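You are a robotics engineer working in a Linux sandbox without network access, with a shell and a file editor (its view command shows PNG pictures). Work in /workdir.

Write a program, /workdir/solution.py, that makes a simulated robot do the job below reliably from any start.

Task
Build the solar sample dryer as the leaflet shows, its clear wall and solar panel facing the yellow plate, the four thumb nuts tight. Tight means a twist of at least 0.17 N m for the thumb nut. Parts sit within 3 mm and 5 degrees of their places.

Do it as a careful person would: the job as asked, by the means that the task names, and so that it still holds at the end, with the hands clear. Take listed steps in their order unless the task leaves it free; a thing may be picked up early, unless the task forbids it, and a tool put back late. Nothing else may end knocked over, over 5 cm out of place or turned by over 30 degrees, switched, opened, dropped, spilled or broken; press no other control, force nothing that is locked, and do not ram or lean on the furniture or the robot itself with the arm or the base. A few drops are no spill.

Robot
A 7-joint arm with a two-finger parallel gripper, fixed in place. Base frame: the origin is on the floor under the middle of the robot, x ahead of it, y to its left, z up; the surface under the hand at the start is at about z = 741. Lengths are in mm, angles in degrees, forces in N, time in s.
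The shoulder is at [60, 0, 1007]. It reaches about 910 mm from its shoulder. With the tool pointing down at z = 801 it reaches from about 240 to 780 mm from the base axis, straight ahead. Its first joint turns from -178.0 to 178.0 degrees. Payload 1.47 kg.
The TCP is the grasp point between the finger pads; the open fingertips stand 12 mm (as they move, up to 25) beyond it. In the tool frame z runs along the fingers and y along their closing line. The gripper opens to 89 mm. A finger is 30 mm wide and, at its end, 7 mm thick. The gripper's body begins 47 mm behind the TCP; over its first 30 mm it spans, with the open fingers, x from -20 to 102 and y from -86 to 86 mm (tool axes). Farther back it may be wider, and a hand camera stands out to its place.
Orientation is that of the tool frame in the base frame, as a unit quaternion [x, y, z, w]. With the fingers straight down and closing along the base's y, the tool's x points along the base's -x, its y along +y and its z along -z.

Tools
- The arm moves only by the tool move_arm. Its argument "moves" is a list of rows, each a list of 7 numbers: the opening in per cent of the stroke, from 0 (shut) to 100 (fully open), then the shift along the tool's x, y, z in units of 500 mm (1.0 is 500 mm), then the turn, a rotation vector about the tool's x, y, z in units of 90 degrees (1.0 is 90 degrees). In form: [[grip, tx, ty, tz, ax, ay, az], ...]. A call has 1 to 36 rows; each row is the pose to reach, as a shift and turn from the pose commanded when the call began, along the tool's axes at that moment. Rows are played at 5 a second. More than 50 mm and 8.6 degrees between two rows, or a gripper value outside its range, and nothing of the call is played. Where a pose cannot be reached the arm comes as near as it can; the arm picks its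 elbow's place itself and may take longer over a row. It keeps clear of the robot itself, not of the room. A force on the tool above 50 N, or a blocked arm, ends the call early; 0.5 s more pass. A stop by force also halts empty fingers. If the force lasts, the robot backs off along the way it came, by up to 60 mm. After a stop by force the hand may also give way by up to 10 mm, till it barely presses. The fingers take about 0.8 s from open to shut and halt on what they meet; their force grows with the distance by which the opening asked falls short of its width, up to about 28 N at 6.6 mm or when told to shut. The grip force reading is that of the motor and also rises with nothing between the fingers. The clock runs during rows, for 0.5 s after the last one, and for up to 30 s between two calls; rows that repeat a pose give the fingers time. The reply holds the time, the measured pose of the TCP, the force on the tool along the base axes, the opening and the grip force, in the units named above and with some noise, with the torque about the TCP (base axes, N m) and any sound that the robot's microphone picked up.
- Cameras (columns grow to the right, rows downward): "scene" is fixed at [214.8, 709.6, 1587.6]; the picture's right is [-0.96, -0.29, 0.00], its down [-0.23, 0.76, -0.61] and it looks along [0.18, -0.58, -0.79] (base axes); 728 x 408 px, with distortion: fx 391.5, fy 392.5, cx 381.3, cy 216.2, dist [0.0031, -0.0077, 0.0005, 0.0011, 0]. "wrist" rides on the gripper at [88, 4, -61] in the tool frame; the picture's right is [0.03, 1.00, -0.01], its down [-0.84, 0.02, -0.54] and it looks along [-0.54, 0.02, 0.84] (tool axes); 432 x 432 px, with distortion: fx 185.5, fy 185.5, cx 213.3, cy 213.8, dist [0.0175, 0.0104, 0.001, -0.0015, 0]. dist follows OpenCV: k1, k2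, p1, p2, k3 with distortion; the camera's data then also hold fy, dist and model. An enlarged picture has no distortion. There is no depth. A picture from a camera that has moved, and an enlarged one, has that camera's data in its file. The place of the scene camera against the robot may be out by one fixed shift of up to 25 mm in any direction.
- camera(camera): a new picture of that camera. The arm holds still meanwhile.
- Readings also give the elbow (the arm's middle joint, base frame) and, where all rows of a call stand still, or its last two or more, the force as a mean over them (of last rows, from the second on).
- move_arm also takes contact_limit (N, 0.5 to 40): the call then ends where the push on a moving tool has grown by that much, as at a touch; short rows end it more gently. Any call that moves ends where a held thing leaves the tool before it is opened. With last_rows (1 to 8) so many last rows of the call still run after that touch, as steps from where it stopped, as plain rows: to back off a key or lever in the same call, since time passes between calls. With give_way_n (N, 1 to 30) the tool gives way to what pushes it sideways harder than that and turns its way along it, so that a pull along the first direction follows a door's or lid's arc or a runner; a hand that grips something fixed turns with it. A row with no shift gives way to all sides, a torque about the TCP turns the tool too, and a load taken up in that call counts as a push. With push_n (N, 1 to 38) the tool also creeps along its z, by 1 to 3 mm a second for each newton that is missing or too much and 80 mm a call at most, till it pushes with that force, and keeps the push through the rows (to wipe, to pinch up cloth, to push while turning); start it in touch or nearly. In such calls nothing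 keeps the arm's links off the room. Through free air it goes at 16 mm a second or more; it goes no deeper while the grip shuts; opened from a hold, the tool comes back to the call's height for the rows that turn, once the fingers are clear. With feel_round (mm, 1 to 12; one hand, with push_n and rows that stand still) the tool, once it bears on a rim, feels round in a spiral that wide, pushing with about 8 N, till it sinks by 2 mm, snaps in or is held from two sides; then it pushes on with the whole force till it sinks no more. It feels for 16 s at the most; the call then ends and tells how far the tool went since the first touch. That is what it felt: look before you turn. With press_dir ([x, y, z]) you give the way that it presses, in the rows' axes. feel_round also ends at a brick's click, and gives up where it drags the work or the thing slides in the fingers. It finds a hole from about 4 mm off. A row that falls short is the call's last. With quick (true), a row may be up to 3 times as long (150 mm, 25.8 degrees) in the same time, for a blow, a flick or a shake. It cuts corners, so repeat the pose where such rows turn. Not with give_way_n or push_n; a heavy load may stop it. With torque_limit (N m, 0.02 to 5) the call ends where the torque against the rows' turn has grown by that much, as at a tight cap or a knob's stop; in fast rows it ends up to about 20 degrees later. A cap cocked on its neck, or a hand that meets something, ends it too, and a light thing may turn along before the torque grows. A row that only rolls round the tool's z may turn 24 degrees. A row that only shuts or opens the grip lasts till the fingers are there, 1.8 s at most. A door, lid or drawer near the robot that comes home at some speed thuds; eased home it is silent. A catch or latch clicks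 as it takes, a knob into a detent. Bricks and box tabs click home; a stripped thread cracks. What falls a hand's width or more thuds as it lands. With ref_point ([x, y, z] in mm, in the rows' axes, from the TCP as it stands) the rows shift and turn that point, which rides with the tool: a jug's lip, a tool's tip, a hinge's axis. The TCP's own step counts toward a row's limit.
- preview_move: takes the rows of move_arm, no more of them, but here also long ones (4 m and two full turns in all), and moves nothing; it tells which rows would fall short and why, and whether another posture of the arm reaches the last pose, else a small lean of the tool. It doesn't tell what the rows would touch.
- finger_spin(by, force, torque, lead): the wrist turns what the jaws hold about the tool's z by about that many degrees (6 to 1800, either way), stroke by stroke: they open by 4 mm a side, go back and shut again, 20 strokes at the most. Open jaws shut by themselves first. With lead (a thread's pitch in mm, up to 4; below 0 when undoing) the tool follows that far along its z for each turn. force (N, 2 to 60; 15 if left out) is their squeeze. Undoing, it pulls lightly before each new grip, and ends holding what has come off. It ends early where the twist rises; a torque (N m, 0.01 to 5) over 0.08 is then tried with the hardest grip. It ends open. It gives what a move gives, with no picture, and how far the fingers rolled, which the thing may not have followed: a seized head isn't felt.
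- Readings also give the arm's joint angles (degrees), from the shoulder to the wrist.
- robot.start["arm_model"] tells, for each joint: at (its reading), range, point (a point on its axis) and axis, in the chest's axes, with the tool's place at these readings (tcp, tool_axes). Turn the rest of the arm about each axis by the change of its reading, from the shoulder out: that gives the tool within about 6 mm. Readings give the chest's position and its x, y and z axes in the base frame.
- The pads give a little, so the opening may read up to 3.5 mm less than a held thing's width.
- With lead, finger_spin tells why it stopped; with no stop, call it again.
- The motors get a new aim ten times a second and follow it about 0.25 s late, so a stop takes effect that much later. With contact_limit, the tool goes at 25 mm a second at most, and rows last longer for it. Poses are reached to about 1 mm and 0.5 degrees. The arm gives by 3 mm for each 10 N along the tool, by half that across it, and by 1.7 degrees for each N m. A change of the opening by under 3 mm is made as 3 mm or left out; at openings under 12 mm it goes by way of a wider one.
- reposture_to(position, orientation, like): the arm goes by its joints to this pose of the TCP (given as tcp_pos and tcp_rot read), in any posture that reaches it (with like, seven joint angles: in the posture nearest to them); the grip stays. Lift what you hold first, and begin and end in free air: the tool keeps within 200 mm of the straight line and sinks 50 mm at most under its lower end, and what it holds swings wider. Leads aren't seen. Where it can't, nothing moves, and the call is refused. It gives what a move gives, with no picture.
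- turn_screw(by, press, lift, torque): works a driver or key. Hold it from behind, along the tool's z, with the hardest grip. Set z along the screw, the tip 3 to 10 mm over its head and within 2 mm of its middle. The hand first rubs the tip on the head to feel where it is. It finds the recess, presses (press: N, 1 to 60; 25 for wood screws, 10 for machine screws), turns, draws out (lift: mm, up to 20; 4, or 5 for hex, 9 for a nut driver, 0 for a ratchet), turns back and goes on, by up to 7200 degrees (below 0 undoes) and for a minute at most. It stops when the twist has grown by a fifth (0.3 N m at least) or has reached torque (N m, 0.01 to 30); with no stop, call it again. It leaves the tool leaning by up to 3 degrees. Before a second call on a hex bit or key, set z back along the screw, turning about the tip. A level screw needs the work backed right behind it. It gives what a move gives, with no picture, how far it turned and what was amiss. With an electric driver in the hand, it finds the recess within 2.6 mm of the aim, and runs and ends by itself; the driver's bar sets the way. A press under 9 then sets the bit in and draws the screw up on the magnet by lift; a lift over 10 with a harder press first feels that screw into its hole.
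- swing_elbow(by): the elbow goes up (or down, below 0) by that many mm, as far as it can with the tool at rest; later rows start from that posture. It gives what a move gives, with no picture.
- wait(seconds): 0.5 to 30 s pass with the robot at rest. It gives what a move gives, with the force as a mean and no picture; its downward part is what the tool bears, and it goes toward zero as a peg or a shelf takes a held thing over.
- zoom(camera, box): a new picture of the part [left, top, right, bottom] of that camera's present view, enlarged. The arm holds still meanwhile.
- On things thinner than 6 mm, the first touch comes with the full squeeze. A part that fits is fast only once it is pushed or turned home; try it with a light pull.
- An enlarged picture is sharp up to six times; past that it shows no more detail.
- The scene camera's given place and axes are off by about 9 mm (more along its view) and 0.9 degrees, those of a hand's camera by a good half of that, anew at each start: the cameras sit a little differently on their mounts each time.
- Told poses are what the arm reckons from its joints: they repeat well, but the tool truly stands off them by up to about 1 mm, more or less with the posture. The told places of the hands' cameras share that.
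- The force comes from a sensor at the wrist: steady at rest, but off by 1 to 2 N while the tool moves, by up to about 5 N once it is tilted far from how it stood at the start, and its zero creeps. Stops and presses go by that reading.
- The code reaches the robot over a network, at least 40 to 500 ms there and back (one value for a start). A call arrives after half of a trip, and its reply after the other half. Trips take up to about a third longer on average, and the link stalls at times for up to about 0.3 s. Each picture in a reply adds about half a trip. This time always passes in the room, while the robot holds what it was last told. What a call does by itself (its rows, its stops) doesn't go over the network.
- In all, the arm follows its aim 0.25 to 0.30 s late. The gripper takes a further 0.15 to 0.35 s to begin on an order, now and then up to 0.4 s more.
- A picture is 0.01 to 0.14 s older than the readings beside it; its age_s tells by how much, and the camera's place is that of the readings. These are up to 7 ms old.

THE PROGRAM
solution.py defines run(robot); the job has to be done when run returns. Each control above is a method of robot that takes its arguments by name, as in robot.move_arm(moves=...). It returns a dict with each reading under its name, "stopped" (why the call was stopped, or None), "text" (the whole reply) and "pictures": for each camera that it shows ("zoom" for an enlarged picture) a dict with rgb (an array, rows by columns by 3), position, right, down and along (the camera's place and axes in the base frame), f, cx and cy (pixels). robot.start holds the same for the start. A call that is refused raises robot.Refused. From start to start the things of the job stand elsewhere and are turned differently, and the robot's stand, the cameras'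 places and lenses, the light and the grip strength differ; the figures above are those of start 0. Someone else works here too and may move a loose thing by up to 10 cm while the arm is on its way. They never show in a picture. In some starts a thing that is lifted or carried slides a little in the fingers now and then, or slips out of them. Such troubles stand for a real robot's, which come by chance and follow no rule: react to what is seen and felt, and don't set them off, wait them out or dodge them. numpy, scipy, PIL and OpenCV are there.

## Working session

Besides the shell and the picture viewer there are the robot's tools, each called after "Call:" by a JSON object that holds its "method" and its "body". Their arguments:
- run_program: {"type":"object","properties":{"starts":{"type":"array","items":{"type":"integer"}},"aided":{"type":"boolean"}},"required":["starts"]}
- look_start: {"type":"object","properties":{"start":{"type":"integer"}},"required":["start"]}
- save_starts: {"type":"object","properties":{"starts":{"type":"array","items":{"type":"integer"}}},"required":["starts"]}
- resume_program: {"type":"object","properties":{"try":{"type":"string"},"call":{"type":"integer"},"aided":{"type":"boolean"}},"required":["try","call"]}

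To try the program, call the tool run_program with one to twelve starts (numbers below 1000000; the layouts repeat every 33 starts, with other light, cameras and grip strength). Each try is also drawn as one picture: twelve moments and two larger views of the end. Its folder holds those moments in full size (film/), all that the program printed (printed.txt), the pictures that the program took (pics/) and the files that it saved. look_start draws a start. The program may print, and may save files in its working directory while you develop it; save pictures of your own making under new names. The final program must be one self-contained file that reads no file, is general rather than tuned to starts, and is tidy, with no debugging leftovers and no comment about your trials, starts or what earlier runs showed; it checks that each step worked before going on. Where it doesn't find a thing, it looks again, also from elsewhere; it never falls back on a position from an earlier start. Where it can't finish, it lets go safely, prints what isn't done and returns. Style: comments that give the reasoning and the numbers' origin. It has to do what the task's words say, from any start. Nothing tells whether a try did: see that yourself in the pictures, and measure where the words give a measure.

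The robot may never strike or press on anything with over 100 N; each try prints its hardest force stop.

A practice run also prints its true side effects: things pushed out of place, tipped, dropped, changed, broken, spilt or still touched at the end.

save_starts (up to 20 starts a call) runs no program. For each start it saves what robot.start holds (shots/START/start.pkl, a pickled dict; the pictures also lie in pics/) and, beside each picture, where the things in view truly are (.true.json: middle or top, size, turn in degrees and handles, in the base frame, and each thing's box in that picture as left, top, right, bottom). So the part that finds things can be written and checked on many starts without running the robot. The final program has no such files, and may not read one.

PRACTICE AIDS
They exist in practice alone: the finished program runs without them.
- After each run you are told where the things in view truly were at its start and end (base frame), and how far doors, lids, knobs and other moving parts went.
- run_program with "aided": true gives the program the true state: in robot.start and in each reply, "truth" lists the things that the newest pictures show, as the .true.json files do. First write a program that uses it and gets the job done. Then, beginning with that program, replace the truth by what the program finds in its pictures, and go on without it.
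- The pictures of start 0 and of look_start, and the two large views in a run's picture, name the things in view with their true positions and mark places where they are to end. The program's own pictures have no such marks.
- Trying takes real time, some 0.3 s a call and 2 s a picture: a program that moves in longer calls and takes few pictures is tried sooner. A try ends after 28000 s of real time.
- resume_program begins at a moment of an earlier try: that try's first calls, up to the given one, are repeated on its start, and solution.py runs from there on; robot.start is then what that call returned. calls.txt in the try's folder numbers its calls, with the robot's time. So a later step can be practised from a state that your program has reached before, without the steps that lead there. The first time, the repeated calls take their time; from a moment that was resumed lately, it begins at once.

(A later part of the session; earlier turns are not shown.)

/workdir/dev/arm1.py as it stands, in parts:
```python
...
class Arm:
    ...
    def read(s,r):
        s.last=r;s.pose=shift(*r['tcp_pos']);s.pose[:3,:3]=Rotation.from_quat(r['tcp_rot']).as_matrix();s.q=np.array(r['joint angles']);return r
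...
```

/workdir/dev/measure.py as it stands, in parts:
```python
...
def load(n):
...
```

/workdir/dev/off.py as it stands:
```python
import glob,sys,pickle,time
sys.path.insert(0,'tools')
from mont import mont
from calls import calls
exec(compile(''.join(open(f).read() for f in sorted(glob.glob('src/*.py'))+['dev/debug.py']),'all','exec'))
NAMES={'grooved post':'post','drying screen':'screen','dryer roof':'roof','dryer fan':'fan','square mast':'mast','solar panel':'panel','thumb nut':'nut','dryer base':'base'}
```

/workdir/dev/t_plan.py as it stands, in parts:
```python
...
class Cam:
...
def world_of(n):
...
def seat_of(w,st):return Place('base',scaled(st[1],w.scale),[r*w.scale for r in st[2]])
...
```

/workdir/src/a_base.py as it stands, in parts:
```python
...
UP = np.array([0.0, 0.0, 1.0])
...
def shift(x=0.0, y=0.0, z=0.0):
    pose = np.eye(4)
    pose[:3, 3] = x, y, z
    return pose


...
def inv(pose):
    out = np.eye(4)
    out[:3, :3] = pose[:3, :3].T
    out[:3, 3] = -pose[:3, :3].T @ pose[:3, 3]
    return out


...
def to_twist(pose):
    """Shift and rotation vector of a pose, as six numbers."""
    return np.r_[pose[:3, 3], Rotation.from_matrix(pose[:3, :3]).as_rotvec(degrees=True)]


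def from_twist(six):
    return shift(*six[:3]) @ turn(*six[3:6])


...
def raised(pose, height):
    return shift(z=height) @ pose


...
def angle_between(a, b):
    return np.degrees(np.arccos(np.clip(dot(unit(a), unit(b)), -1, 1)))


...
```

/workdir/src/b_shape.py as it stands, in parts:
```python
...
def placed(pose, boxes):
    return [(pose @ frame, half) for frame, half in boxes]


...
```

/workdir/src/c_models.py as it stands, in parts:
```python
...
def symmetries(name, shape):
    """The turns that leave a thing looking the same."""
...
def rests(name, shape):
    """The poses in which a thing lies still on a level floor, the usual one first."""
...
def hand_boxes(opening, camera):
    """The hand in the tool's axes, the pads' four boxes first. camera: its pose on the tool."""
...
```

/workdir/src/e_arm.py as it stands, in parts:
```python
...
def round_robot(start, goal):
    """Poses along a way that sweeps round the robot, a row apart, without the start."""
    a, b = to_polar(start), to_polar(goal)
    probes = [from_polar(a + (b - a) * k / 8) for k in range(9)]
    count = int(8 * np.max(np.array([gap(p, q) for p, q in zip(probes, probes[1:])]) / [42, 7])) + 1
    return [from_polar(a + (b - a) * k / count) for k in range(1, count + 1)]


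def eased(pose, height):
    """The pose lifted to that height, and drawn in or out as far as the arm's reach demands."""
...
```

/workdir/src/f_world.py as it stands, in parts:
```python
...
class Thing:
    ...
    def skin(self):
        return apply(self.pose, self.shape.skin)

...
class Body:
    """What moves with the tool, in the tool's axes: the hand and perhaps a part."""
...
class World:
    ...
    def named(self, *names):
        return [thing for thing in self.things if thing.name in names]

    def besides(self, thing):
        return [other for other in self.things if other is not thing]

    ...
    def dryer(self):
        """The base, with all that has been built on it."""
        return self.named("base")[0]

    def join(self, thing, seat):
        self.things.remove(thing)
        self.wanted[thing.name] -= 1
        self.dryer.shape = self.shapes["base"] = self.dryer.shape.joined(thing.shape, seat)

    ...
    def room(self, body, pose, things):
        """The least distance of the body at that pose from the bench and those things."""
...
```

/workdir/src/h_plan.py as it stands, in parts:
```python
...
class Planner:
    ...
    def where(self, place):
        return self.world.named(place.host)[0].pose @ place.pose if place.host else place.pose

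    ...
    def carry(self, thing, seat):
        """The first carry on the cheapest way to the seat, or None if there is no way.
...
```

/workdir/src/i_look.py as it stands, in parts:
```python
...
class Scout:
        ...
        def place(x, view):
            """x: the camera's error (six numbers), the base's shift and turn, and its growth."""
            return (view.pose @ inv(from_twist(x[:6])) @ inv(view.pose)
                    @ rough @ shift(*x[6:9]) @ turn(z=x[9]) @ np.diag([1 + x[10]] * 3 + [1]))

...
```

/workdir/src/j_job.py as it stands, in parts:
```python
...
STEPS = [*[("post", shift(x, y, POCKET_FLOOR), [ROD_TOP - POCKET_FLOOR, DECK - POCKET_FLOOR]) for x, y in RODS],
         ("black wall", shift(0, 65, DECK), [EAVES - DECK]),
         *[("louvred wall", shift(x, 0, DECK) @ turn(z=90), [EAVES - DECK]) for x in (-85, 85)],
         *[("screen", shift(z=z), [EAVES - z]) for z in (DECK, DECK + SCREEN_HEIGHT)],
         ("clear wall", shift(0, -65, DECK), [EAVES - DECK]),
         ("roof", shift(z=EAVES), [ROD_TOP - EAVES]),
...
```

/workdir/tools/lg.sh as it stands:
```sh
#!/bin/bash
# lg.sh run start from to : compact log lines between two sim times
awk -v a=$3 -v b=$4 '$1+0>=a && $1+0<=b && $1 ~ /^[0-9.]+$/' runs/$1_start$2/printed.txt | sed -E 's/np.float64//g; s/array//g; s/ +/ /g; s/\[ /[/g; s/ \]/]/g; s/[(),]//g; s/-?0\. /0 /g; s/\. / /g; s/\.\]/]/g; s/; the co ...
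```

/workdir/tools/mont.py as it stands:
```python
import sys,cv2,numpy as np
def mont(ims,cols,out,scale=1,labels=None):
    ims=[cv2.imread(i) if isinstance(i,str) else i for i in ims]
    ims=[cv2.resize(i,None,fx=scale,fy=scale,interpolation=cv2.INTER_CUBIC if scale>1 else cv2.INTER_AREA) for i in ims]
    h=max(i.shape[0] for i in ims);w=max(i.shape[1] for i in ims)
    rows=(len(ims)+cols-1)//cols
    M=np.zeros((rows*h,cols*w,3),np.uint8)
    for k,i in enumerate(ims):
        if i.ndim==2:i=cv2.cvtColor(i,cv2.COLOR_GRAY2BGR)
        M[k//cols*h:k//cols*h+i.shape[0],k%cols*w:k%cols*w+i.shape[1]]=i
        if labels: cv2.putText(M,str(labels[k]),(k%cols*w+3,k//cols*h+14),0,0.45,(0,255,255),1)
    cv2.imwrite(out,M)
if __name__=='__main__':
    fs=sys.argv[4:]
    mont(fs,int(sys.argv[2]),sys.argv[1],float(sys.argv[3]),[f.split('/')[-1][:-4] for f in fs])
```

```bash
cd /workdir && ls runs/017_start0 | tr '\n' ' ' | cut -c1-2500; echo; grep -n "STEP\|TROUBLE" runs/017_start0/printed.txt | cut -c1-120
```

```text
calls.txt checkpoints.pkl d001_pick_post.jpg d002_over_post.jpg d003_over_post.jpg d004_sits_post.jpg d005_sits_post.jpg d006_pick_post.jpg d007_over_post.jpg d008_over_post.jpg d009_sits_post.jpg d010_sits_post.jpg d011_pick_post.jpg d012_over_post.jpg d013_over_post.jpg d014_sits_post.jpg d015_sits_post.jpg d016_pick_post.jpg d017_over_post.jpg d018_over_post.jpg d019_sits_post.jpg d020_sits_post.jpg d021_pick_black_wall.jpg d022_over_black_wall.jpg d023_over_black_wall.jpg d024_sits_black_wall.jpg d025_sits_black_wall.jpg d026_pick_louvred_wall.jpg d027_over_louvred_wall.jpg d028_over_louvred_wall.jpg d029_sits_louvred_wall.jpg d030_sits_louvred_wall.jpg d031_pick_louvred_wall.jpg d032_over_louvred_wall.jpg d033_over_louvred_wall.jpg d034_sits_louvred_wall.jpg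 d035_sits_louvred_wall.jpg d036_pick_screen.jpg d037_over_screen.jpg d038_over_screen.jpg d039_sits_screen.jpg d040_sits_screen.jpg d041_pick_screen.jpg d042_over_screen.jpg d043_over_screen.jpg d044_sits_screen.jpg d045_sits_screen.jpg d046_pick_clear_wall.jpg d047_over_clear_wall.jpg d048_over_clear_wall.jpg d049_sits_clear_wall.jpg d050_sits_clear_wall.jpg d051_pick_roof.jpg d052_over_roof.jpg d053_over_roof.jpg d054_sits_roof.jpg d055_sits_roof.jpg d056_pick_nut.jpg d057_over_nut.jpg d058_over_nut.jpg d059_sits_nut.jpg d060_sits_nut.jpg d061_sits_nut.jpg d062_sits_nut.jpg d063_pick_nut.jpg d064_over_nut.jpg d065_over_nut.jpg d066_sits_nut.jpg d067_sits_nut.jpg d068_sits_nut.jpg d069_sits_nut.jpg d070_pick_nut.jpg d071_over_nut.jpg d072_over_nut.jpg d073_sits_nut.jpg d074_sits_nut.jpg d075_round.jpg d076_pick_nut.jpg d077_over_nut.jpg d078_over_nut.jpg d079_sits_nut.jpg d080_sits_nut.jpg d081_sits_nut.jpg d082_sits_nut.jpg d083_round.jpg film film.png k01_survey.pkl k02_round.pkl k03_survey.pkl k04_round.pkl pics printed.txt solution.py 

23: 138.6 STEP post
35: 176.6 STEP post
46: 209.4 STEP post
58: 243.9 STEP post
70: 282.6 STEP black wall
81: 318.2 STEP louvred wall
92: 354.2 STEP louvred wall
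103: 387.1 STEP screen
114: 423.4 STEP screen
125: 460.8 STEP clear wall
136: 500.7 STEP roof
147: 531.3 STEP nut
164: 714.7 STEP nut
182: 908.1 STEP nut
193: 941.0 TROUBLE the nut does not show where it was let go
213:1174.0 STEP nut
231:1292.5 TROUBLE the arm did not get where it was sent
```

```bash
cd /workdir && tools/lg.sh 017 0 900 1500 200; tail -5 runs/017_start0/printed.txt | cut -c1-300; cd runs/017_start0; python ../../tools/mont.py ../../v/a.jpg 3 0.45 d071* d072* d073* d074* d075* d083*
```

```text
 903.9 spin the twist at the wrist rose to the torque asked for 122.0 [0.04 0.03 0] []
 908.1 host [0.3 -0.1 0.1 0.1] [0.62 1.02]
 908.1 placed [0.74 2 91.26]
 908.1 nut down [0.64 0.13]
 908.1 STEP nut
 908.1 plan nut [0 7 0.8 [3 231 771 -3 -10 -18] 1 7 0.2 [2 325 891 0 -10 1]]
 913.7 look nut [0.3 0.1 0.1 0 0 0] [0.81]
 915.5 look nut [-0.3 -0.2 -0.2 0 0 0] [0.65 0.6]
 921.6 width 23.7 23.59 [0.07 -0.15 0.24]
 925.5 host [0.6 0.1 0.2 -0] [0.64 0.83]
 927.6 hold [-0.4 0 0.4 0 -0.2 0] 0.74 0.75
 931.1 down [-0.6 -0.2 3.6 -0.1 -0.2 0.2] [-0.1 0.1 0.2]
 934.9 down [-0.5 -0.1 1.6 0 -0.2 0.2] [-0.1 0.1 0]
 941.0 host [0.2 -0.1 0 -0.1] [0.72 0.73]
 941.0 placed [0.03 2 -40.5]
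 941.0 TROUBLE the nut does not show where it was let go
 952.4 forget nut [388.23 3.66 869.78] [0.07 5 -85.78]
 952.4 found nut []
 952.4 plan nut [0 0 0.2 [48 325 770 0 0 -4] 1 0 0.1 [1 323 890 0 0 1]]
 961.8 look nut [-0.3 0.4 0 0 0 0] [0.81]
 963.6 look nut [0.1 0 0 0 0 0] [0.79 0.76]
 968.2 width 22.1 23.59 [-0.02 -0.09 0.37]
 972.4 host [0.7 0.4 -0.1 -0.2] [0.63 0.84]
 974.5 hold [0.1 0 0.3 0 -0.5 0] 0.76 0.76
 977.9 down [-0.6 0.2 3.8 -0.1 0.1 -0.4] [-0.2 -0.1 0.4]
 981.9 down [-1.6 -0.4 -0.4 -0.3 0.3 -0.4] [-0.7 0.2 -1.4]
 988.3 host [-0.2 -0.1 0.1 -0.1] [0.71 0.71]
 988.3 placed [0.81 1.94 100.41]
 988.3 sits nut [-0.8 -1 0 -0.5 -0.2 29.8] 1.23 0.57
1056.8 spin None 920.0 [0.02 0.09 0.01] []
1116.8 spin None 720.0 [0.06 0.04 0] []
1169.5 spin the twist at the wrist rose to the torque asked for 436.0 [0.03 0.1 -0.01] []
1174.0 host [0.5 -0.4 -0.1 0] [0.71 0.7]
1174.0 placed [0.8 2 105.03]
1174.0 nut down [1.08 0.07]
1174.0 STEP nut
1174.0 reposture [-75.9 -68.2 60 144.5 54.1 87.7 3.9]
1230.7 travel off [1.7 0.23] [67.9 8.2 40.8 95.7 -7.7 55.3 5.2] [105.41 6.4 0 95.53 -0.2 55.08 0.49]
1230.7 found nut []
1230.7 reposture [67.9 8.2 40.8 95.7 -7.7 55.3 5.2]
1292.5 stopped None [22.5 1.8] [0.8 -0.2 -0.5] time: 1292.5
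1292.5 TROUBLE the arm did not get where it was sent
1293.2 reposture [175.6 -29.2 -92.8 94.3 -38.1 63.4 23.2]
1295.0 travel off [2.39 0.24] [130.7 -43.6 -49.1 129.4 -44.3 63.9 33.9] [65.26 -24.57 0 131.88 -0.3 49.69 0.73]
1305.7 found nut []
1293.2 reposture [175.6 -29.2 -92.8  94.3 -38.1  63.4  23.2]
1295.0 travel off [2.39 0.24] [130.7 -43.6 -49.1 129.4 -44.3  63.9  33.9] [ 65.26 -24.57  -0.   131.88  -0.3   49.69   0.73]
1305.7 found nut []
Stopped, as the nut or the base was not found. Not done: nut, fan, mast, panel.
                                                                                                                                                                                                                                                                                                            
```

View /workdir/v/a.jpg

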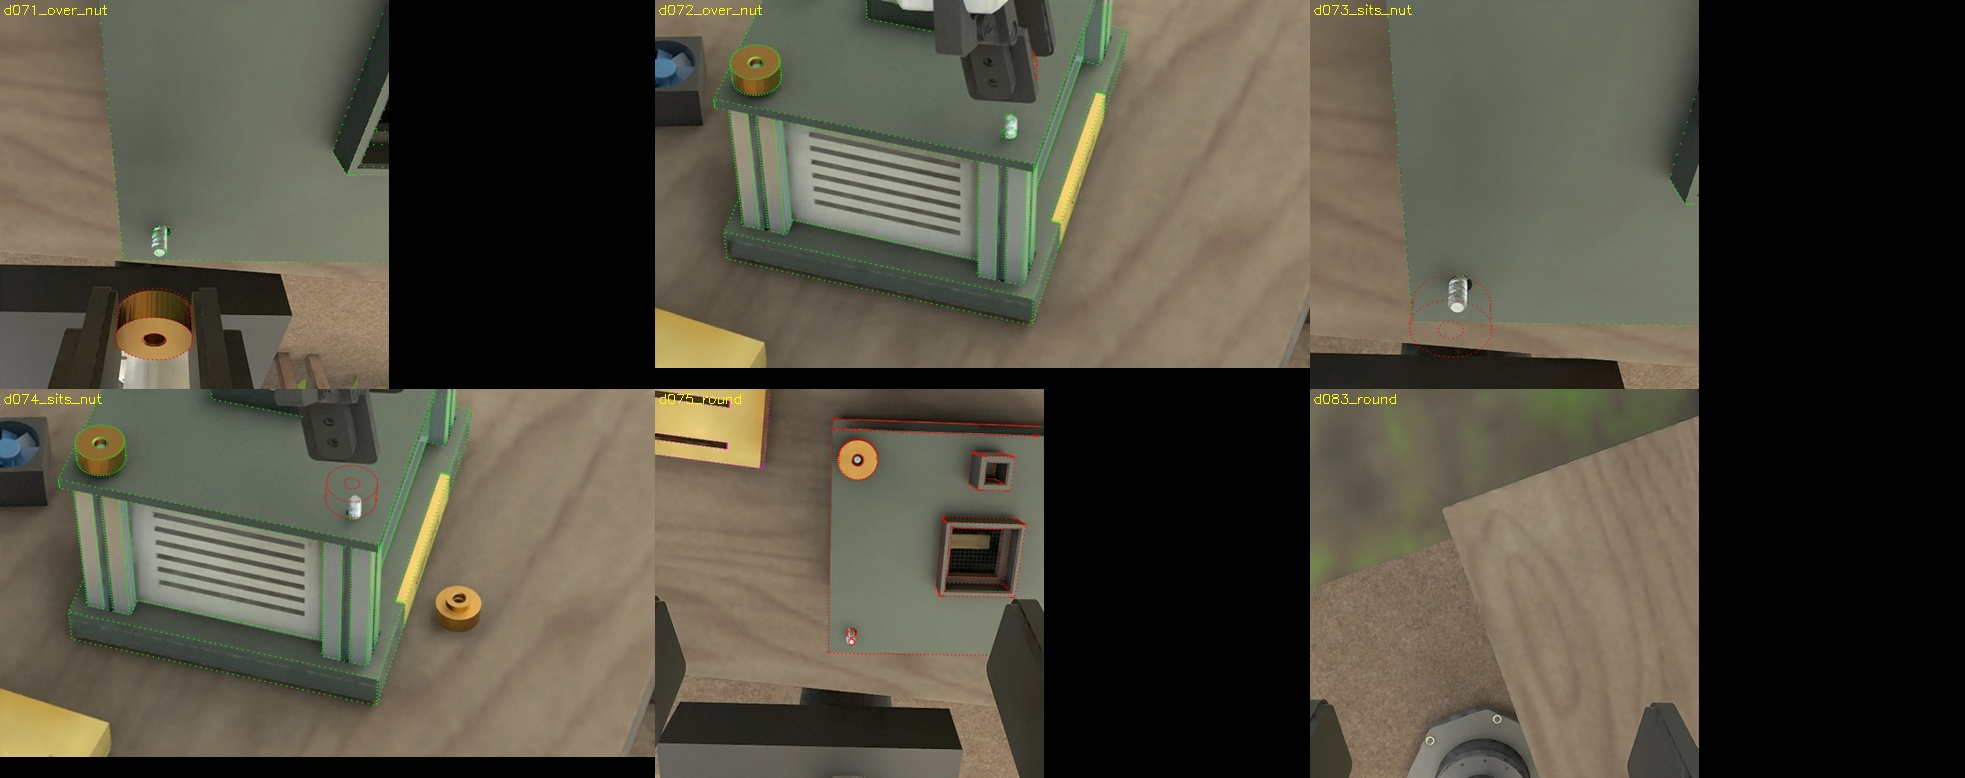

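```bash
cd /workdir && tools/lg.sh 017 0 500 905 200; ls runs/; ls runs/017_start0/film | head -20; cat shots/0/pics/*scene.true.json | python -c "
import json,sys
d=json.load(sys.stdin)
for t in (d if isinstance(d,list) else d['things']): print(t)
" | cut -c1-260 | head -30
```

```text
 500.7 host [0.1 -0.2 -0.1 0.1] [0.64 1.62]
 500.7 placed [0.89 1.07 228.47]
 500.7 sits clear wall [0.2 0.5 0 -0.2 -0.2 179.8] 0.42 0.25
 500.7 STEP roof
 500.7 plan roof [0 24 0.1 [-51 444 771 0 0 40] 1 24 0.0 [-11 392 880 0 0 -11]]
 505.0 look roof [-0.3 0.1 0.1 0 0 0] [0.77]
 507.0 look roof [0.1 -0.1 0 0 0 0] [0.76 0.7]
 511.9 width 50.4 50.48 [0.1 -0.11 1.05]
 518.1 host [0.2 0.2 -0.2 -0] [0.6 0.84]
 519.9 hold [0.1 0 -0.2 0.1 0 0.1] 0.67 0.67
 524.9 down [0.2 0.5 0.5 -0.2 -0.1 0.2] [0.3 -0.1 -1.7]
 531.3 host [-0.4 0 0.2 0] [0.67 0.53]
 531.3 placed [0.69 1.83 573.43]
 531.3 sits roof [0.6 0.6 0.2 -0.1 0 0.1] 0.95 0.12
 531.3 STEP nut
 531.3 plan nut [0 8 0.7 [-21 215 772 10 -17 30] 1 8 0.4 [-19 480 892 4 -20 10]]
 536.4 look nut [0.4 0.1 0.1 0 0 0] [0.78]
 538.5 look nut [0 0 -0.1 0 0 0] [0.78 0.69]
 543.0 width 23.7 23.59 [0.22 -0.08 0.56]
 547.7 host [0.3 -0.3 -0.4 -0.1] [0.56 1.25]
 549.7 hold [-0.1 0 -0.1 0 -0.1 0] 0.65 0.65
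 553.4 down [0.3 0.2 0.6 0.1 -0.2 0] [-0.1 0.3 0.3]
 559.7 host [-0.1 -0.2 -0.2 -0.1] [0.52 1.07]
 559.7 placed [0.79 2 93.87]
 559.7 sits nut [-0.1 0 0 0.1 0 30.1] 0.09 0.09
 626.9 spin None 1050.0 [0.02 0.02 0] []
 686.6 spin None 900.0 [0.06 0.05 0.01] []
 710.7 spin the twist at the wrist rose to the torque asked for 123.0 [0.03 0.01 0] []
 714.7 host [0.6 0 0.4 0.2] [0.51 0.88]
 714.7 placed [0.77 2 95.51]
 714.7 nut down [0.54 0.08]
 714.7 STEP nut
 714.7 plan nut [0 0 0.3 [19 421 770 0 0 33] 1 0 0.1 [1 448 889 0 0 1]]
 720.2 look nut [0 -0.3 0 0 0 0] [0.83]
 722.0 look nut [0.1 0.1 -0.1 0 0 0] [0.79 0.7]
 726.6 width 23.2 23.59 [0.1 -0.32 0.18]
 730.4 host [-1.1 0.6 -0.1 0.1] [0.57 1.21]
 732.3 hold [0.2 0 -0.4 0 0 0] 0.7 0.7
 735.7 down [-0.4 0.4 4.2 -0.1 -0.2 -0.4] [-0.1 -0.3 0.1]
 739.7 down [0.2 0.3 0.5 -0.1 -0.2 -0.4] [-1.3 -0.9 1]
 746.1 host [-0.2 0.4 0 0] [0.51 1.05]
 746.1 placed [0.72 1.98 84.62]
 746.1 sits nut [0.3 -0.8 0 -0.3 -0.2 -60.4] 0.82 0.35
 812.2 spin None 1050.0 [0.04 0.05 0.01] []
 872.3 spin None 900.0 [0.01 0.02 0.01] []
 903.9 spin the twist at the wrist rose to the torque asked for 122.0 [0.04 0.03 0] []
009_start0
010_start1
010_start10
010_start12
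010_start13
010_start5
010_start6
016_start0
017_start0
017_start10
017_start5
017_start8
00_0s.png
01_43s.png
02_66s.png
03_101s.png
04_181s.png
05_228s.png
06_324s.png
07_405s.png
08_627s.png
09_967s.png
10_1117s.png
11_1306s.png
{'name': 'dryer base', 'centre': [445.0, -73.0, 804.0], 'size': [203.0, 164.0, 125.0], 'yaw': -90.0, 'tilt': 0, 'foot_top_z': [741.0, 866.0], 'box': [340, 123, 415, 202]}
{'name': 'grooved post', 'centre': [285.0, -177.0, 787.0], 'size': [23.0, 23.0, 92.0], 'yaw': 171.0, 'tilt': 0, 'foot_top_z': [741.0, 833.0], 'box': [437, 132, 449, 162]}
{'name': 'grooved post', 'centre': [433.0, -547.0, 787.0], 'size': [23.0, 23.0, 92.0], 'yaw': 27.0, 'tilt': 0, 'foot_top_z': [741.0, 833.0], 'box': [417, 55, 427, 83]}
{'name': 'grooved post', 'centre': [508.0, -237.0, 787.0], 'size': [23.0, 23.0, 92.0], 'yaw': 141.0, 'tilt': 0, 'foot_top_z': [741.0, 833.0], 'box': [373, 105, 380, 135]}
{'name': 'grooved post', 'centre': [293.0, -122.0, 787.0], 'size': [23.0, 23.0, 92.0], 'yaw': -175.0, 'tilt': 0, 'foot_top_z': [741.0, 833.0], 'box': [429, 144, 441, 174]}
{'name': 'louvred wall', 'centre': [505.0, 177.0, 788.0], 'size': [110.0, 4.0, 85.0], 'yaw': -95.0, 'tilt': 0, 'foot_top_z': [745.0, 830.0], 'box': [313, 197, 338, 248]}
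{'name': 'louvred wall', 'centre': [539.0, 174.0, 788.0], 'size': [110.0, 4.0, 85.0], 'yaw': -95.0, 'tilt': 0, 'foot_top_z': [745.0, 830.0], 'box': [300, 193, 326, 244]}
{'name': 'clear wall', 'centre': [574.0, 171.0, 788.0], 'size': [149.0, 4.0, 85.0], 'yaw': -95.0, 'tilt': 0, 'foot_top_z': [745.0, 830.0], 'box': [284, 184, 317, 245]}
{'name': 'black wall', 'centre': [609.0, 168.0, 788.0], 'size': [149.0, 4.0, 85.0], 'yaw': -95.0, 'tilt': 0, 'foot_top_z': [745.0, 830.0], 'box': [270, 180, 306, 241]}
{'name': 'drying screen', 'centre': [366.0, 176.0, 760.0], 'size': [157.0, 99.0, 37.0], 'yaw': -103.0, 'tilt': 0, 'foot_top_z': [741.0, 778.0], 'box': [346, 209, 412, 280]}
{'name': 'drying screen', 'centre': [455.0, 451.0, 760.0], 'size': [157.0, 99.0, 37.0], 'yaw': -126.0, 'tilt': 0, 'foot_top_z': [741.0, 778.0], 'box': [256, 296, 346, 382]}
{'name': 'dryer roof', 'centre': [340.0, -344.0, 754.0], 'size': [197.0, 159.0, 25.0], 'yaw': 179.0, 'tilt': 0, 'foot_top_z': [741.0, 767.0], 'box': [398, 99, 468, 142]}
{'name': 'dryer fan', 'centre': [600.0, -71.0, 755.0], 'size': [43.0, 43.0, 27.0], 'yaw': -162.0, 'tilt': 0, 'foot_top_z': [741.0, 768.0], 'box': [321, 150, 337, 166]}
{'name': 'square mast', 'centre': [389.0, -485.0, 783.0], 'size': [12.0, 12.0, 73.0], 'yaw': -95.0, 'tilt': 0, 'foot_top_z': [747.0, 820.0], 'box': [428, 72, 433, 89]}
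{'name': 'solar panel', 'centre': [517.0, -453.0, 763.0], 'size': [106.0, 53.0, 44.0], 'yaw': -174.0, 'tilt': 0, 'foot_top_z': [741.0, 785.0], 'box': [375, 76, 408, 94]}
{'name': 'thumb nut', 'centre': [457.0, 137.0, 748.0], 'size': [24.0, 24.0, 14.0], 'yaw': 68.0, 'tilt': 0, 'foot_top_z': [741.0, 755.0], 'box': [346, 220, 356, 229]}
```

```bash
cd /workdir && grep -n " 9[23][0-9]\.[0-9]" runs/017_start0/calls.txt | cut -c1-220 | head -30; tools/lg.sh 017 10 130 420 150; tools/lg.sh 017 8 130 260 150
```

```text
405:405 920.6 s move_arm
406:406 921.6 s move_arm
407:407 923.2 s move_arm
408:408 925.5 s move_arm
409:409 925.5 s zoom
410:410 925.7 s zoom
411:411 927.6 s move_arm
412:412 928.9 s move_arm
413:413 931.1 s move_arm
414:414 933.7 s move_arm
415:415 934.9 s move_arm
416:416 935.6 s move_arm
417:417 937.2 s move_arm
418:418 938.2 s move_arm
419:419 939.4 s move_arm
 149.4 scene [0.08 1.14 -10 -0.14 -0.62 -0.54] 0.65
 149.4 scene [-0.07 -0.53 3.04 0.09 0.05 -0.04] 0.73
 149.4 STEP post
 149.4 reposture [3.3 -32.1 -67.4 106.5 -29.2 87.4 24.5]
 156.9 plan post [0 0 0.0 [-33 350 819 0 0 28] 1 0 0.1 [-34 459 835 0 0 -27]]
 160.7 look post [1 0.4 -0.2 0 0 0.4] [0.78]
 162.7 look post [0.1 0 0.1 0 0 -0] [0.77 0.75]
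 168.3 width 22.4 22.16 [0.48 0.07 -0.14]
 173.1 host [-0.2 -0.8 0.2 0] [0.64 1.41]
 174.5 hold [-0.2 0.2 0 -0.2 -0.3 -0.1] 0.65 0.66
 183.3 down [-0.1 -0.2 0 0.2 0 -0.1] [0.3 0.2 0.7]
 190.0 host [-0.2 0.1 -0.1 -0] [0.66 1]
 190.0 placed [0.62 1.73 242.96]
 190.0 sits post [-0.1 0.1 -0.4 0 -0.1 -90.2] 0.43 0.22
 190.0 STEP post
 190.0 plan post [0 0 0.1 [-34 619 819 0 0 -28] 1 0 0.1 [-27 604 835 0 0 -20]]
 192.9 look post [-0.2 -0.4 -0.3 0 0 -0.8] [0.79]
 194.9 look post [0.1 0.1 -0.1 0 0 0] [0.76 0.73]
 200.1 width 22.4 22.16 [-0.17 -0.14 0.28]
 203.5 stopped stopped in row 5: the held thing left the tool [39.2 0.4] [-0.1 0.2 0.1] 
 203.5 TROUBLE the post slipped out
 214.3 found post [[576 -343 776] 0 [0.6 5]]
 214.3 plan post [0 0 0.1 [-34 620 819 0 0 -28] 1 0 0.1 [-27 604 834 0 0 -20]]
 222.9 look post [-0.1 0.2 -0.3 0 0 -0] [0.78]
 224.9 look post [0.1 0.1 -0.1 0 0 -0] [0.76 0.75]
 230.4 width 22.4 22.16 [0.31 -0.34 0.13]
 234.3 host [-0.3 0.4 0.4 -0] [0.6 1.25]
 235.8 hold [-0.3 0.2 0 0.3 -0.1 -0.1] 0.63 0.64
 244.2 down [0 0.8 4.1 0.3 0.2 -0.3] [0.1 0 0.4]
 248.6 down [-0.3 0.5 -0.3 0.3 0 -0.1] [-0.1 0.3 0.1]
 255.2 host [0 -0.1 -0.1 0] [0.52 0.88]
 255.2 placed [0.58 1.74 224.93]
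 255.2 sits post [0 0.4 -0.5 0 0 -0.1] 0.64 0.12
 255.2 STEP post
 255.2 plan post [0 1 0.3 [-31 721 821 6 8 -35] 1 1 0.1 [-16 572 836 2 10 -9]]
 257.9 look post [-0.4 -0.1 -0.3 0 0 0.3] [0.78]
 259.8 look post [-0.3 0.3 -0.2 0 0 -0] [0.6 0.63]
 265.0 width 22.4 22.16 [-0.06 0.12 0.34]
 268.2 stopped stopped in row 4: the held thing left the tool [113.7 5.1] [0.1 -0.3 0.2] 
 268.2 TROUBLE the post slipped out
 271.3 travel off [2.1 0.51] [-52 -6 21.1 128.8 4.8 27.8 -4.4] [-30.56 -5.23 0 128 0.79 28.59 -1.39]
 273.3 travel off [1.91 0.51] [-49.5 13.6 20.4 106.3 -8.4 32 4.8] [-30.44 13.19 0 105.58 0.59 32.58 -1.08]
 275.4 travel off [1.9 0.56] [-47 3.9 24.1 118.3 -3 29 1.5] [-23.33 3.99 0 117.4 0.69 29.96 -1.23]
 277.3 travel off [2.32 0.41] [-43.2 14.5 29.2 106.3 -12.5 32.4 7.7] [-16.11 13.19 0 105.58 0.59 32.58 -1.08]
 279.2 travel off [2.45 0.47] [-46.6 -6.5 29.9 128.8 7.1 27.9 -6.1] [-16.23 -5.23 0 128 0.79 28.59 -1.39]
 279.2 found post [[644 -228 744] 89 [0.78 4.7]]
 279.2 plan post [0 0 0.0 [-50 387 819 0 0 31] 1 0 0.1 [-15 574 835 0 0 -9]]
 287.5 travel off [2.57 0.71] [-62.1 -9.2 16.5 133.5 3.3 54.6 33.9] [-44.83 -8.41 0 132.63 0 55.8 36.84]
 287.5 look post [0.3 -0.8 -0.1 0 0 0.5] [0.78]
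 289.5 travel off [1.94 0.58] [-63.4 -6 13.2 144 2.3 41.4 29] [-50.06 -5.77 0 143.41 0.02 42.39 31.09]
 289.5 look post [0 0 0 0 0 -0] [0.78 0.77]
 294.9 width 22.4 22.16 [-0.01 0.28 0.12]
 300.5 travel off [1.71 0.51] [-43.6 23.2 34.2 92 -13.8 68.5 0.2] [-15.46 20.6 0 91 0.06 68.42 -8.53]
 300.5 host [0 0.4 -0.2 -0] [0.59 1.74]
 302.1 hold [-0.7 0.2 1.5 0.1 -0.3 -0.1] 0.55 0.59
 310.3 down [0.3 1 4.3 0.4 0.2 0.3] [-0.2 0.5 0.7]
 314.8 down [0.1 0.2 -0.2 -0.1 0.3 0.3] [0.3 0.9 0.3]
 321.3 host [-0.3 0 0.1 -0] [0.45 0.81]
 321.3 placed [0.54 1.74 165.16]
 321.3 sits post [0.4 0.4 -0.2 -0.1 0 0.1] 0.61 0.11
 321.3 STEP post
 321.3 reposture [-41 27.4 30.1 99.3 -16.4 56.9 2]
 324.3 travel off [2.76 0.53] [-46.5 -28.4 25.4 133.4 18.6 50.2 -15.2] [-16.48 -24.6 0 132.93 0.54 48.68 -1.31]
 325.8 TROUBLE the post can't be got at
 339.0 TROUBLE the post can't be got at
 353.6 TROUBLE the post can't be got at
 368.4 TROUBLE the post can't be got at
 383.2 TROUBLE the post can't be got at
 397.9 TROUBLE the post can't be got at
 412.4 TROUBLE the post can't be got at
 139.2 found leaflet [[804 481 876] 0 [0.83 0.82]]
 139.2 found rack [[429 549 755] 0 [0.7  3.38]]
 139.2 found roof [[563 15 757] 0 [0.62 4.8]]
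 139.2 found screen [[285 689 763] 0 [0.75 2.96] [295 412 763] 0 [0.72 4.88]]
 139.2 found black wall [[444 560 793] 1 [0.61 1.69]]
 139.2 found clear wall [[474 579 791] 1 [0.57 1.61]]
 139.2 found louvred wall [[414 540 793] 1 [0.71 1.74] [384 520 793] 0 [0.61 1.84]]
 139.2 found holder [[744 -44 760] 0 [0.57 3.5]]
 139.2 found panel [[830 -43 762] 67 [0.59 2.49]]
 139.2 found post [[647 341 791] 0 [0.62 2.98] [431 146 791] 0 [0.61 3.14] [749 25 791] 0 [0.59 2.94] [632 174 791] 0 [0.56 3.32]]
 139.2 found fan [[713 156 758] 0 [0.64 3]]
 139.2 found nut [[363 209 751] 0 [0.9 4] [315 217 751] 0 [0.84 5.35] [344 314 751] 0 [0.83 5.18] [192 405 751] 0 [0.81 5.64]]
 139.2 found mast [[699 -74 787] 0 [0.57 1.62]]
 139.2 wall tones [121.0 60.0]
 139.2 reposture [58.6 8.2 50.1 96.1 -8.7 55.9 5.4]
 162.6 travel off [1.58 0.13] [68.4 -30.1 30.1 131.4 21.6 53.5 -16.7] [104.96 -25.49 0 131.9 0.01 50.59 -0.03]
 166.7 scene [-2.07 -0.05 12.62 0.05 -0.24 0.74] 0.65
 166.7 scene [-0.1 -0.13 0.4 0.12 0 -0.1] 0.71
 166.7 STEP post
 166.7 plan post [0 0 0.2 [30 679 836 0 0 -32] 1 0 0.1 [29 627 853 0 0 -20]]
 178.1 look post [0.1 0 -0.1 0 0 0.1] [0.82]
 180.8 look post [-0.1 -0.2 0 0 0 -0.1] [0.76 0.73]
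 187.7 width 23.8 23.77 [-0.03 0.12 0.75]
 192.2 host [0 -0.2 0.1 -0] [0.75 1.45]
 194.9 hold [-0.1 0.1 -0.3 0.1 -0.1 -0] 0.63 0.63
 200.3 stopped stopped in row 8: the held thing left the tool [71.6 0.3] [0 0.2 0.3] 
 200.3 TROUBLE the post slipped out
 201.7 reposture [47.8 35 -27.8 75.9 16.4 72.7 -28.6]
 218.9 found post []
 218.9 plan post [0 0 0.0 [17 598 836 0 0 8] 1 0 0.1 [29 627 853 0 0 -20]]
 227.7 look post [0.3 0.4 0 0 0 0.2] [0.84]
 230.5 look post [0 0 0 0 0 -0] [0.84 0.8]
 237.3 width 24.1 23.77 [-0.13 0.26 0.76]
 242.5 host [-0.3 0.1 -0.1 -0.1] [0.67 1.45]
 245.1 hold [0 0 -0.1 -0.1 0.1 -0] 0.66 0.66
 249.8 down [-0.5 0.2 99.3 -0.1 0.1 -0.3] [-0.2 0.5 0.3]
 254.3 down [-0.3 -0.2 99.3 -0.1 0.1 -0.3] [0.2 0.6 1.5]
 258.6 down [-0.6 0.2 99.3 -0.1 0.1 -0.3] [0.2 -0.1 0.5]
```

```bash
cd /workdir && cat dev/t_plan.py dev/t_find.py; ls runs/017_start10/*.pkl | head -5; python -c "import mujoco" ; ls runs/017_start10/*round*.jpg | head -3; du -sh runs data shots
```

```text
exec(open('dev/off.py').read())
import json
def truth_of(n):
    T={}
    for f in glob.glob(f'shots/{n}/pics/*.true.json'):
        d=json.load(open(f));d=d if isinstance(d,list) else d.get('things',d)
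        for t in d:T[(t['name'],tuple(t['centre']))]=t
    return list(T.values())
mount=pickle.load(open('data/0.pkl','rb'))[2]
class Cam:
    def hand(s,o):return hand_boxes(o,mount)
def world_of(n):
    T=truth_of(n);b=[t for t in T if t['name']=='dryer base'][0];w=World();w.set_sizes(b['size'][0]/210,b['foot_top_z'][0])
    for t in T:
        nm=NAMES.get(t['name'],t['name']);P=shift(*t['centre'][:2],t['foot_top_z'][0])@turn(z=t['yaw'])
        if t['tilt']>30:P=P@rests(nm,w.shapes[nm])[1]
        w.things.append(Thing(nm,w.shapes[nm],P))
    W=w.named('louvred wall','black wall','clear wall');m=np.mean([t.middle for t in W],0);d=w.named('black wall')[0].middle-m
    w.things.append(Thing('rack',w.shapes['rack'],shift(*m[:2],w.bench)@turn(z=heading(d)-90)))
    return w
def seat_of(w,st):return Place('base',scaled(st[1],w.scale),[r*w.scale for r in st[2]])
if __name__=='__main__':
  _log=log
  for n in map(int,sys.argv[2:]):
    w=world_of(n);p=Planner(w,Cam());print('==',n)
    for st in STEPS:
        seat=seat_of(w,st)
        if not w.named(st[0]):continue
        t=w.named(st[0])[0];P=t.pose
        for k,pose in enumerate([P] if sys.argv[1]=='as' else [shift(*p.stops(t)[0].pose[:2,3],w.bench)@turn(z=np.random.rand()*360)@r for r in rests(t.name,t.shape) if r[2,2]<.99]):
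            t.pose=pose;t0=time.time();L=[];log=lambda *a:L.append(a);c=p.carry(t,seat)
            if c is None:
                s=p.shove(t);print(t.name,'tilt %.0f'%angle_between(pose[:3,2],UP),'shove',s and (to_polar(s[0]).round(),to_polar(s[-1])[:3].round()),'%.0fs'%(time.time()-t0))
            elif len(L[0][2])>2 or sum(u[2] for u in L[0][2])>4 or sys.argv[1]!='as':print(t.name,'tilt %.0f'%angle_between(pose[:3,2],UP),[(u[0],u[1],float(u[2])) for u in L[0][2]],'%.0fs'%(time.time()-t0))
        w.join(t,seat.pose)
exec(open('dev/off.py').read())
cal=pickle.load(open('data/cal.pkl','rb'))
_log=log
def log(*a):
    if a[0]=='  cand' and a[1] not in('leaflet','black wall') and any('|' in x for x in a):print('    ',*a[1:])
_S['verbose']=1
for n in map(int,sys.argv[1:]):
    out,truth,mount=pickle.load(open(f'data/{n}.pkl','rb'));C,B,s=cal[n]
    w=World();w.set_sizes(s,B[2,3]);w.things=[Thing('base',w.shapes['base'],B)]
    V=[View(p,C,placed(T,hand_boxes(wd,mount@C)),.5) for tag,p,T,wd in out if tag=='survey']
    t0=time.time();F=Finder(w);F.take_stock(V);o=[]
    for t in w.things:
        a=w.agreement(t,V);d=min([np.linalg.norm(t.middle-u['centre']) for u in truth if NAMES.get(u['name'],u['name'])==t.name],default=-1)
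        if a.match<.45 or (d>3 and t.name not in('nut','base')):o.append('%s %.2f/%.1f d%.0f t%.0f'%(t.name,a.match,a.sights,d,angle_between(t.pose[:3,2],UP)))
    un=[u['name'] for u in truth if min([np.linalg.norm(t.middle-u['centre']) for t in w.named(NAMES.get(u['name'],u['name']))],default=99)>5]
    ro=[round(wrap(heading(t.pose[:3,0])-u['yaw'])) for u in truth for t in w.named(NAMES.get(u['name'])) if t.name in('roof','panel')]
    rk=[round(apply(inv(w.named('rack')[0].pose),t.middle)[1]) for t in w.named('black wall')]
    print(n,'%.0fs'%(time.time()-t0),'missing',w.missing(),'unmatched',un,ro,rk,[t.name for t in w.things if t.pose[2,2]<.99],' | '.join(o))
runs/017_start10/checkpoints.pkl
runs/017_start10/k01_survey.pkl
runs/017_start10/k02_round.pkl
runs/017_start10/k03_round.pkl
runs/017_start10/k04_round.pkl
runs/017_start10/d007_round.jpg
runs/017_start10/d014_round.jpg
runs/017_start10/d020_round.jpg
1015M	runs
409M	data
43M	shots
```

View /workdir/v/a.jpg

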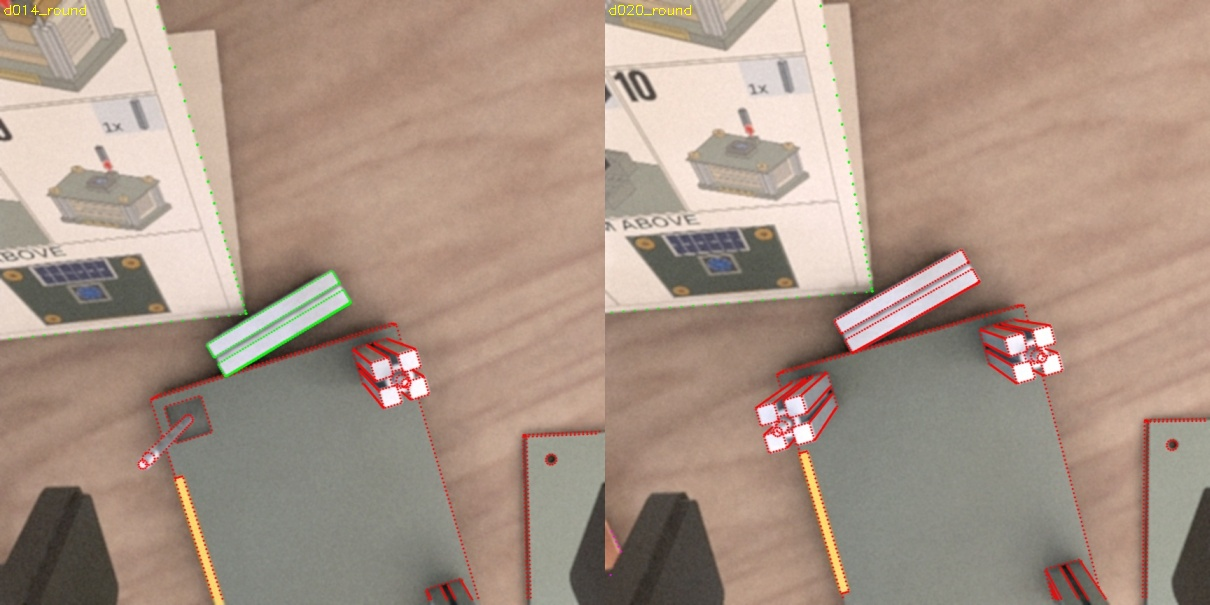

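```bash
cd /workdir
cat > dev/drops.py <<'E'
"""Toy physics of my own shapes: where do dropped parts end up?"""
import sys; sys.argv=sys.argv[:1]+['x']
src=open('dev/t_plan.py').read().split("if __name__")[0];exec(src)
import mujoco
rng=np.random.default_rng(1)
def geoms(boxes):
    o=''
    for F,h in boxes:
        q=Rotation.from_matrix(F[:3,:3]).as_quat();o+='<geom type="box" pos="%f %f %f" quat="%f %f %f %f" size="%f %f %f"/>'%(*F[:3,3]/1e3,q[3],*q[:3],*np.maximum(h,.3)/1e3)
    return o
def fall(w,t,pose,vel):
    q=Rotation.from_matrix(pose[:3,:3]).as_quat()
    st=''.join(geoms(o.boxes) for o in w.besides(t) if np.linalg.norm(o.middle-pose[:3,3])<450)
    m=mujoco.MjModel.from_xml_string(f'<mujoco><option timestep="0.001" cone="elliptic"/><default><geom friction="0.6" solref="0.004 1"/></default><worldbody><geom type="plane" size="3 3 1" pos="0 0 {w.bench/1e3}"/>{st}<body pos="%f %f %f" quat="%f %f %f %f"><freejoint/>{geoms(t.shape.boxes)}</body></worldbody></mujoco>'%(*pose[:3,3]/1e3,q[3],*q[:3]))
    d=mujoco.MjData(m);d.qvel[:3]=vel/1e3;d.qvel[3:]=rng.normal(0,.5,3)
    mujoco.mj_step(m,d,2000)
    P=shift(*d.qpos[:3]*1e3);P[:3,:3]=Rotation.from_quat([*d.qpos[4:7],d.qpos[3]]).as_matrix();return P
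log=lambda *a:None
out=[]
for n in range(20):
    w=world_of(n);p=Planner(w,Cam())
    for k,st in enumerate(STEPS):
        seat=seat_of(w,st)
        if not w.named(st[0]):continue
        t=min(w.named(st[0]),key=lambda t:np.linalg.norm(t.middle-p.where(seat)[:3,3]));c=p.carry(t,seat)
        if c is not None and c.place.host=='base':
            hold=inv(c.tool);start=raised(t.pose@c.tool,25);goal=raised(p.where(c.place),seat.rims[0]+25)@c.tool
            body=Body(hand_boxes(c.grasp.width,mount)+placed(hold,t.shape.boxes))
            for height in min(start[2,3],goal[2,3])+np.arange(0,400,25):
                up,down=([e]+[eased(e,h) for h in np.arange(height,e[2,3],-35)[::-1]] for e in(start,goal));way=round_robot(up[-1],down[-1])
                if all(w.room(body,q,w.besides(t))>20 for q in up[-1:]+way):break
            path=up+way+down[::-1][1:]
            for _ in range(2):
                i=rng.integers(len(path)-1);a,b=path[i],path[i+1];P=a@from_twist(to_twist(inv(a)@b)*rng.random())@hold
                out.append((n,k,[(o.name,o.pose) for o in w.besides(t)],fall(w,t,P,(b-a)[:3,3]*5*rng.uniform(.3,1))))
        w.join(t,seat.pose)
    print(n,len(out),flush=True)
pickle.dump(out,open('data/drops.pkl','wb'))
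E
time python dev/drops.py 2>&1 | tail -3
python - <<'E'
import sys; sys.argv=['a','x']
exec(open('dev/t_plan.py').read().split("if __name__")[0])
from collections import Counter
D=pickle.load(open('data/drops.pkl','rb'));C={};W={}
for n,k,th,P in D:
    w=W.get(n) or W.setdefault(n,world_of(n));nm=STEPS[k][0];sh=w.shapes[nm];t=Thing(nm,sh,P)
    tilt=angle_between(P[:3,2],UP);low=t.skin[:,2].min()-w.bench
    ups=np.array([(r@s)[2,:3] for r in rests(nm,sh) for s in symmetries(nm,sh)]);lev=angle_between(ups,P[2,:3]).min()<(3 if nm!='nut' else 16)
    if nm in('post','mast') or 'wall' in nm: tilt=min(tilt,180-tilt)
    C.setdefault(nm.split()[-1],Counter())[(int(round(tilt/10)*10) if lev else 'slant','up' if low>4 else '')]+=1
for k,c in C.items():print(k,sum(c.values()),c.most_common())
E
```

```text
17 530
18 560
19 590
post 160 [((90, ''), 62), ((0, ''), 41), (('slant', ''), 29), ((90, 'up'), 16), ((0, 'up'), 10), (('slant', 'up'), 2)]
wall 160 [(('slant', 'up'), 71), (('slant', ''), 49), ((90, 'up'), 30), ((90, ''), 10)]
screen 80 [(('slant', ''), 31), ((0, ''), 28), (('slant', 'up'), 13), ((0, 'up'), 5), ((180, ''), 2), ((90, ''), 1)]
roof 40 [(('slant', ''), 19), ((0, ''), 15), (('slant', 'up'), 4), ((0, 'up'), 2)]
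nut 40 [((0, ''), 25), ((0, 'up'), 12), ((180, ''), 2), (('slant', 'up'), 1)]
fan 40 [((0, ''), 22), ((0, 'up'), 8), ((180, ''), 5), (('slant', 'up'), 3), ((90, ''), 1), ((90, 'up'), 1)]
mast 40 [((90, ''), 21), ((0, ''), 10), (('slant', 'up'), 3), ((0, 'up'), 3), ((90, 'up'), 2), (('slant', ''), 1)]
panel 30 [(('slant', ''), 13), ((0, ''), 7), ((160, ''), 6), ((70, ''), 3), (('slant', 'up'), 1)]
real	2m28.853s
user	2m28.693s
sys	0m0.162s
```

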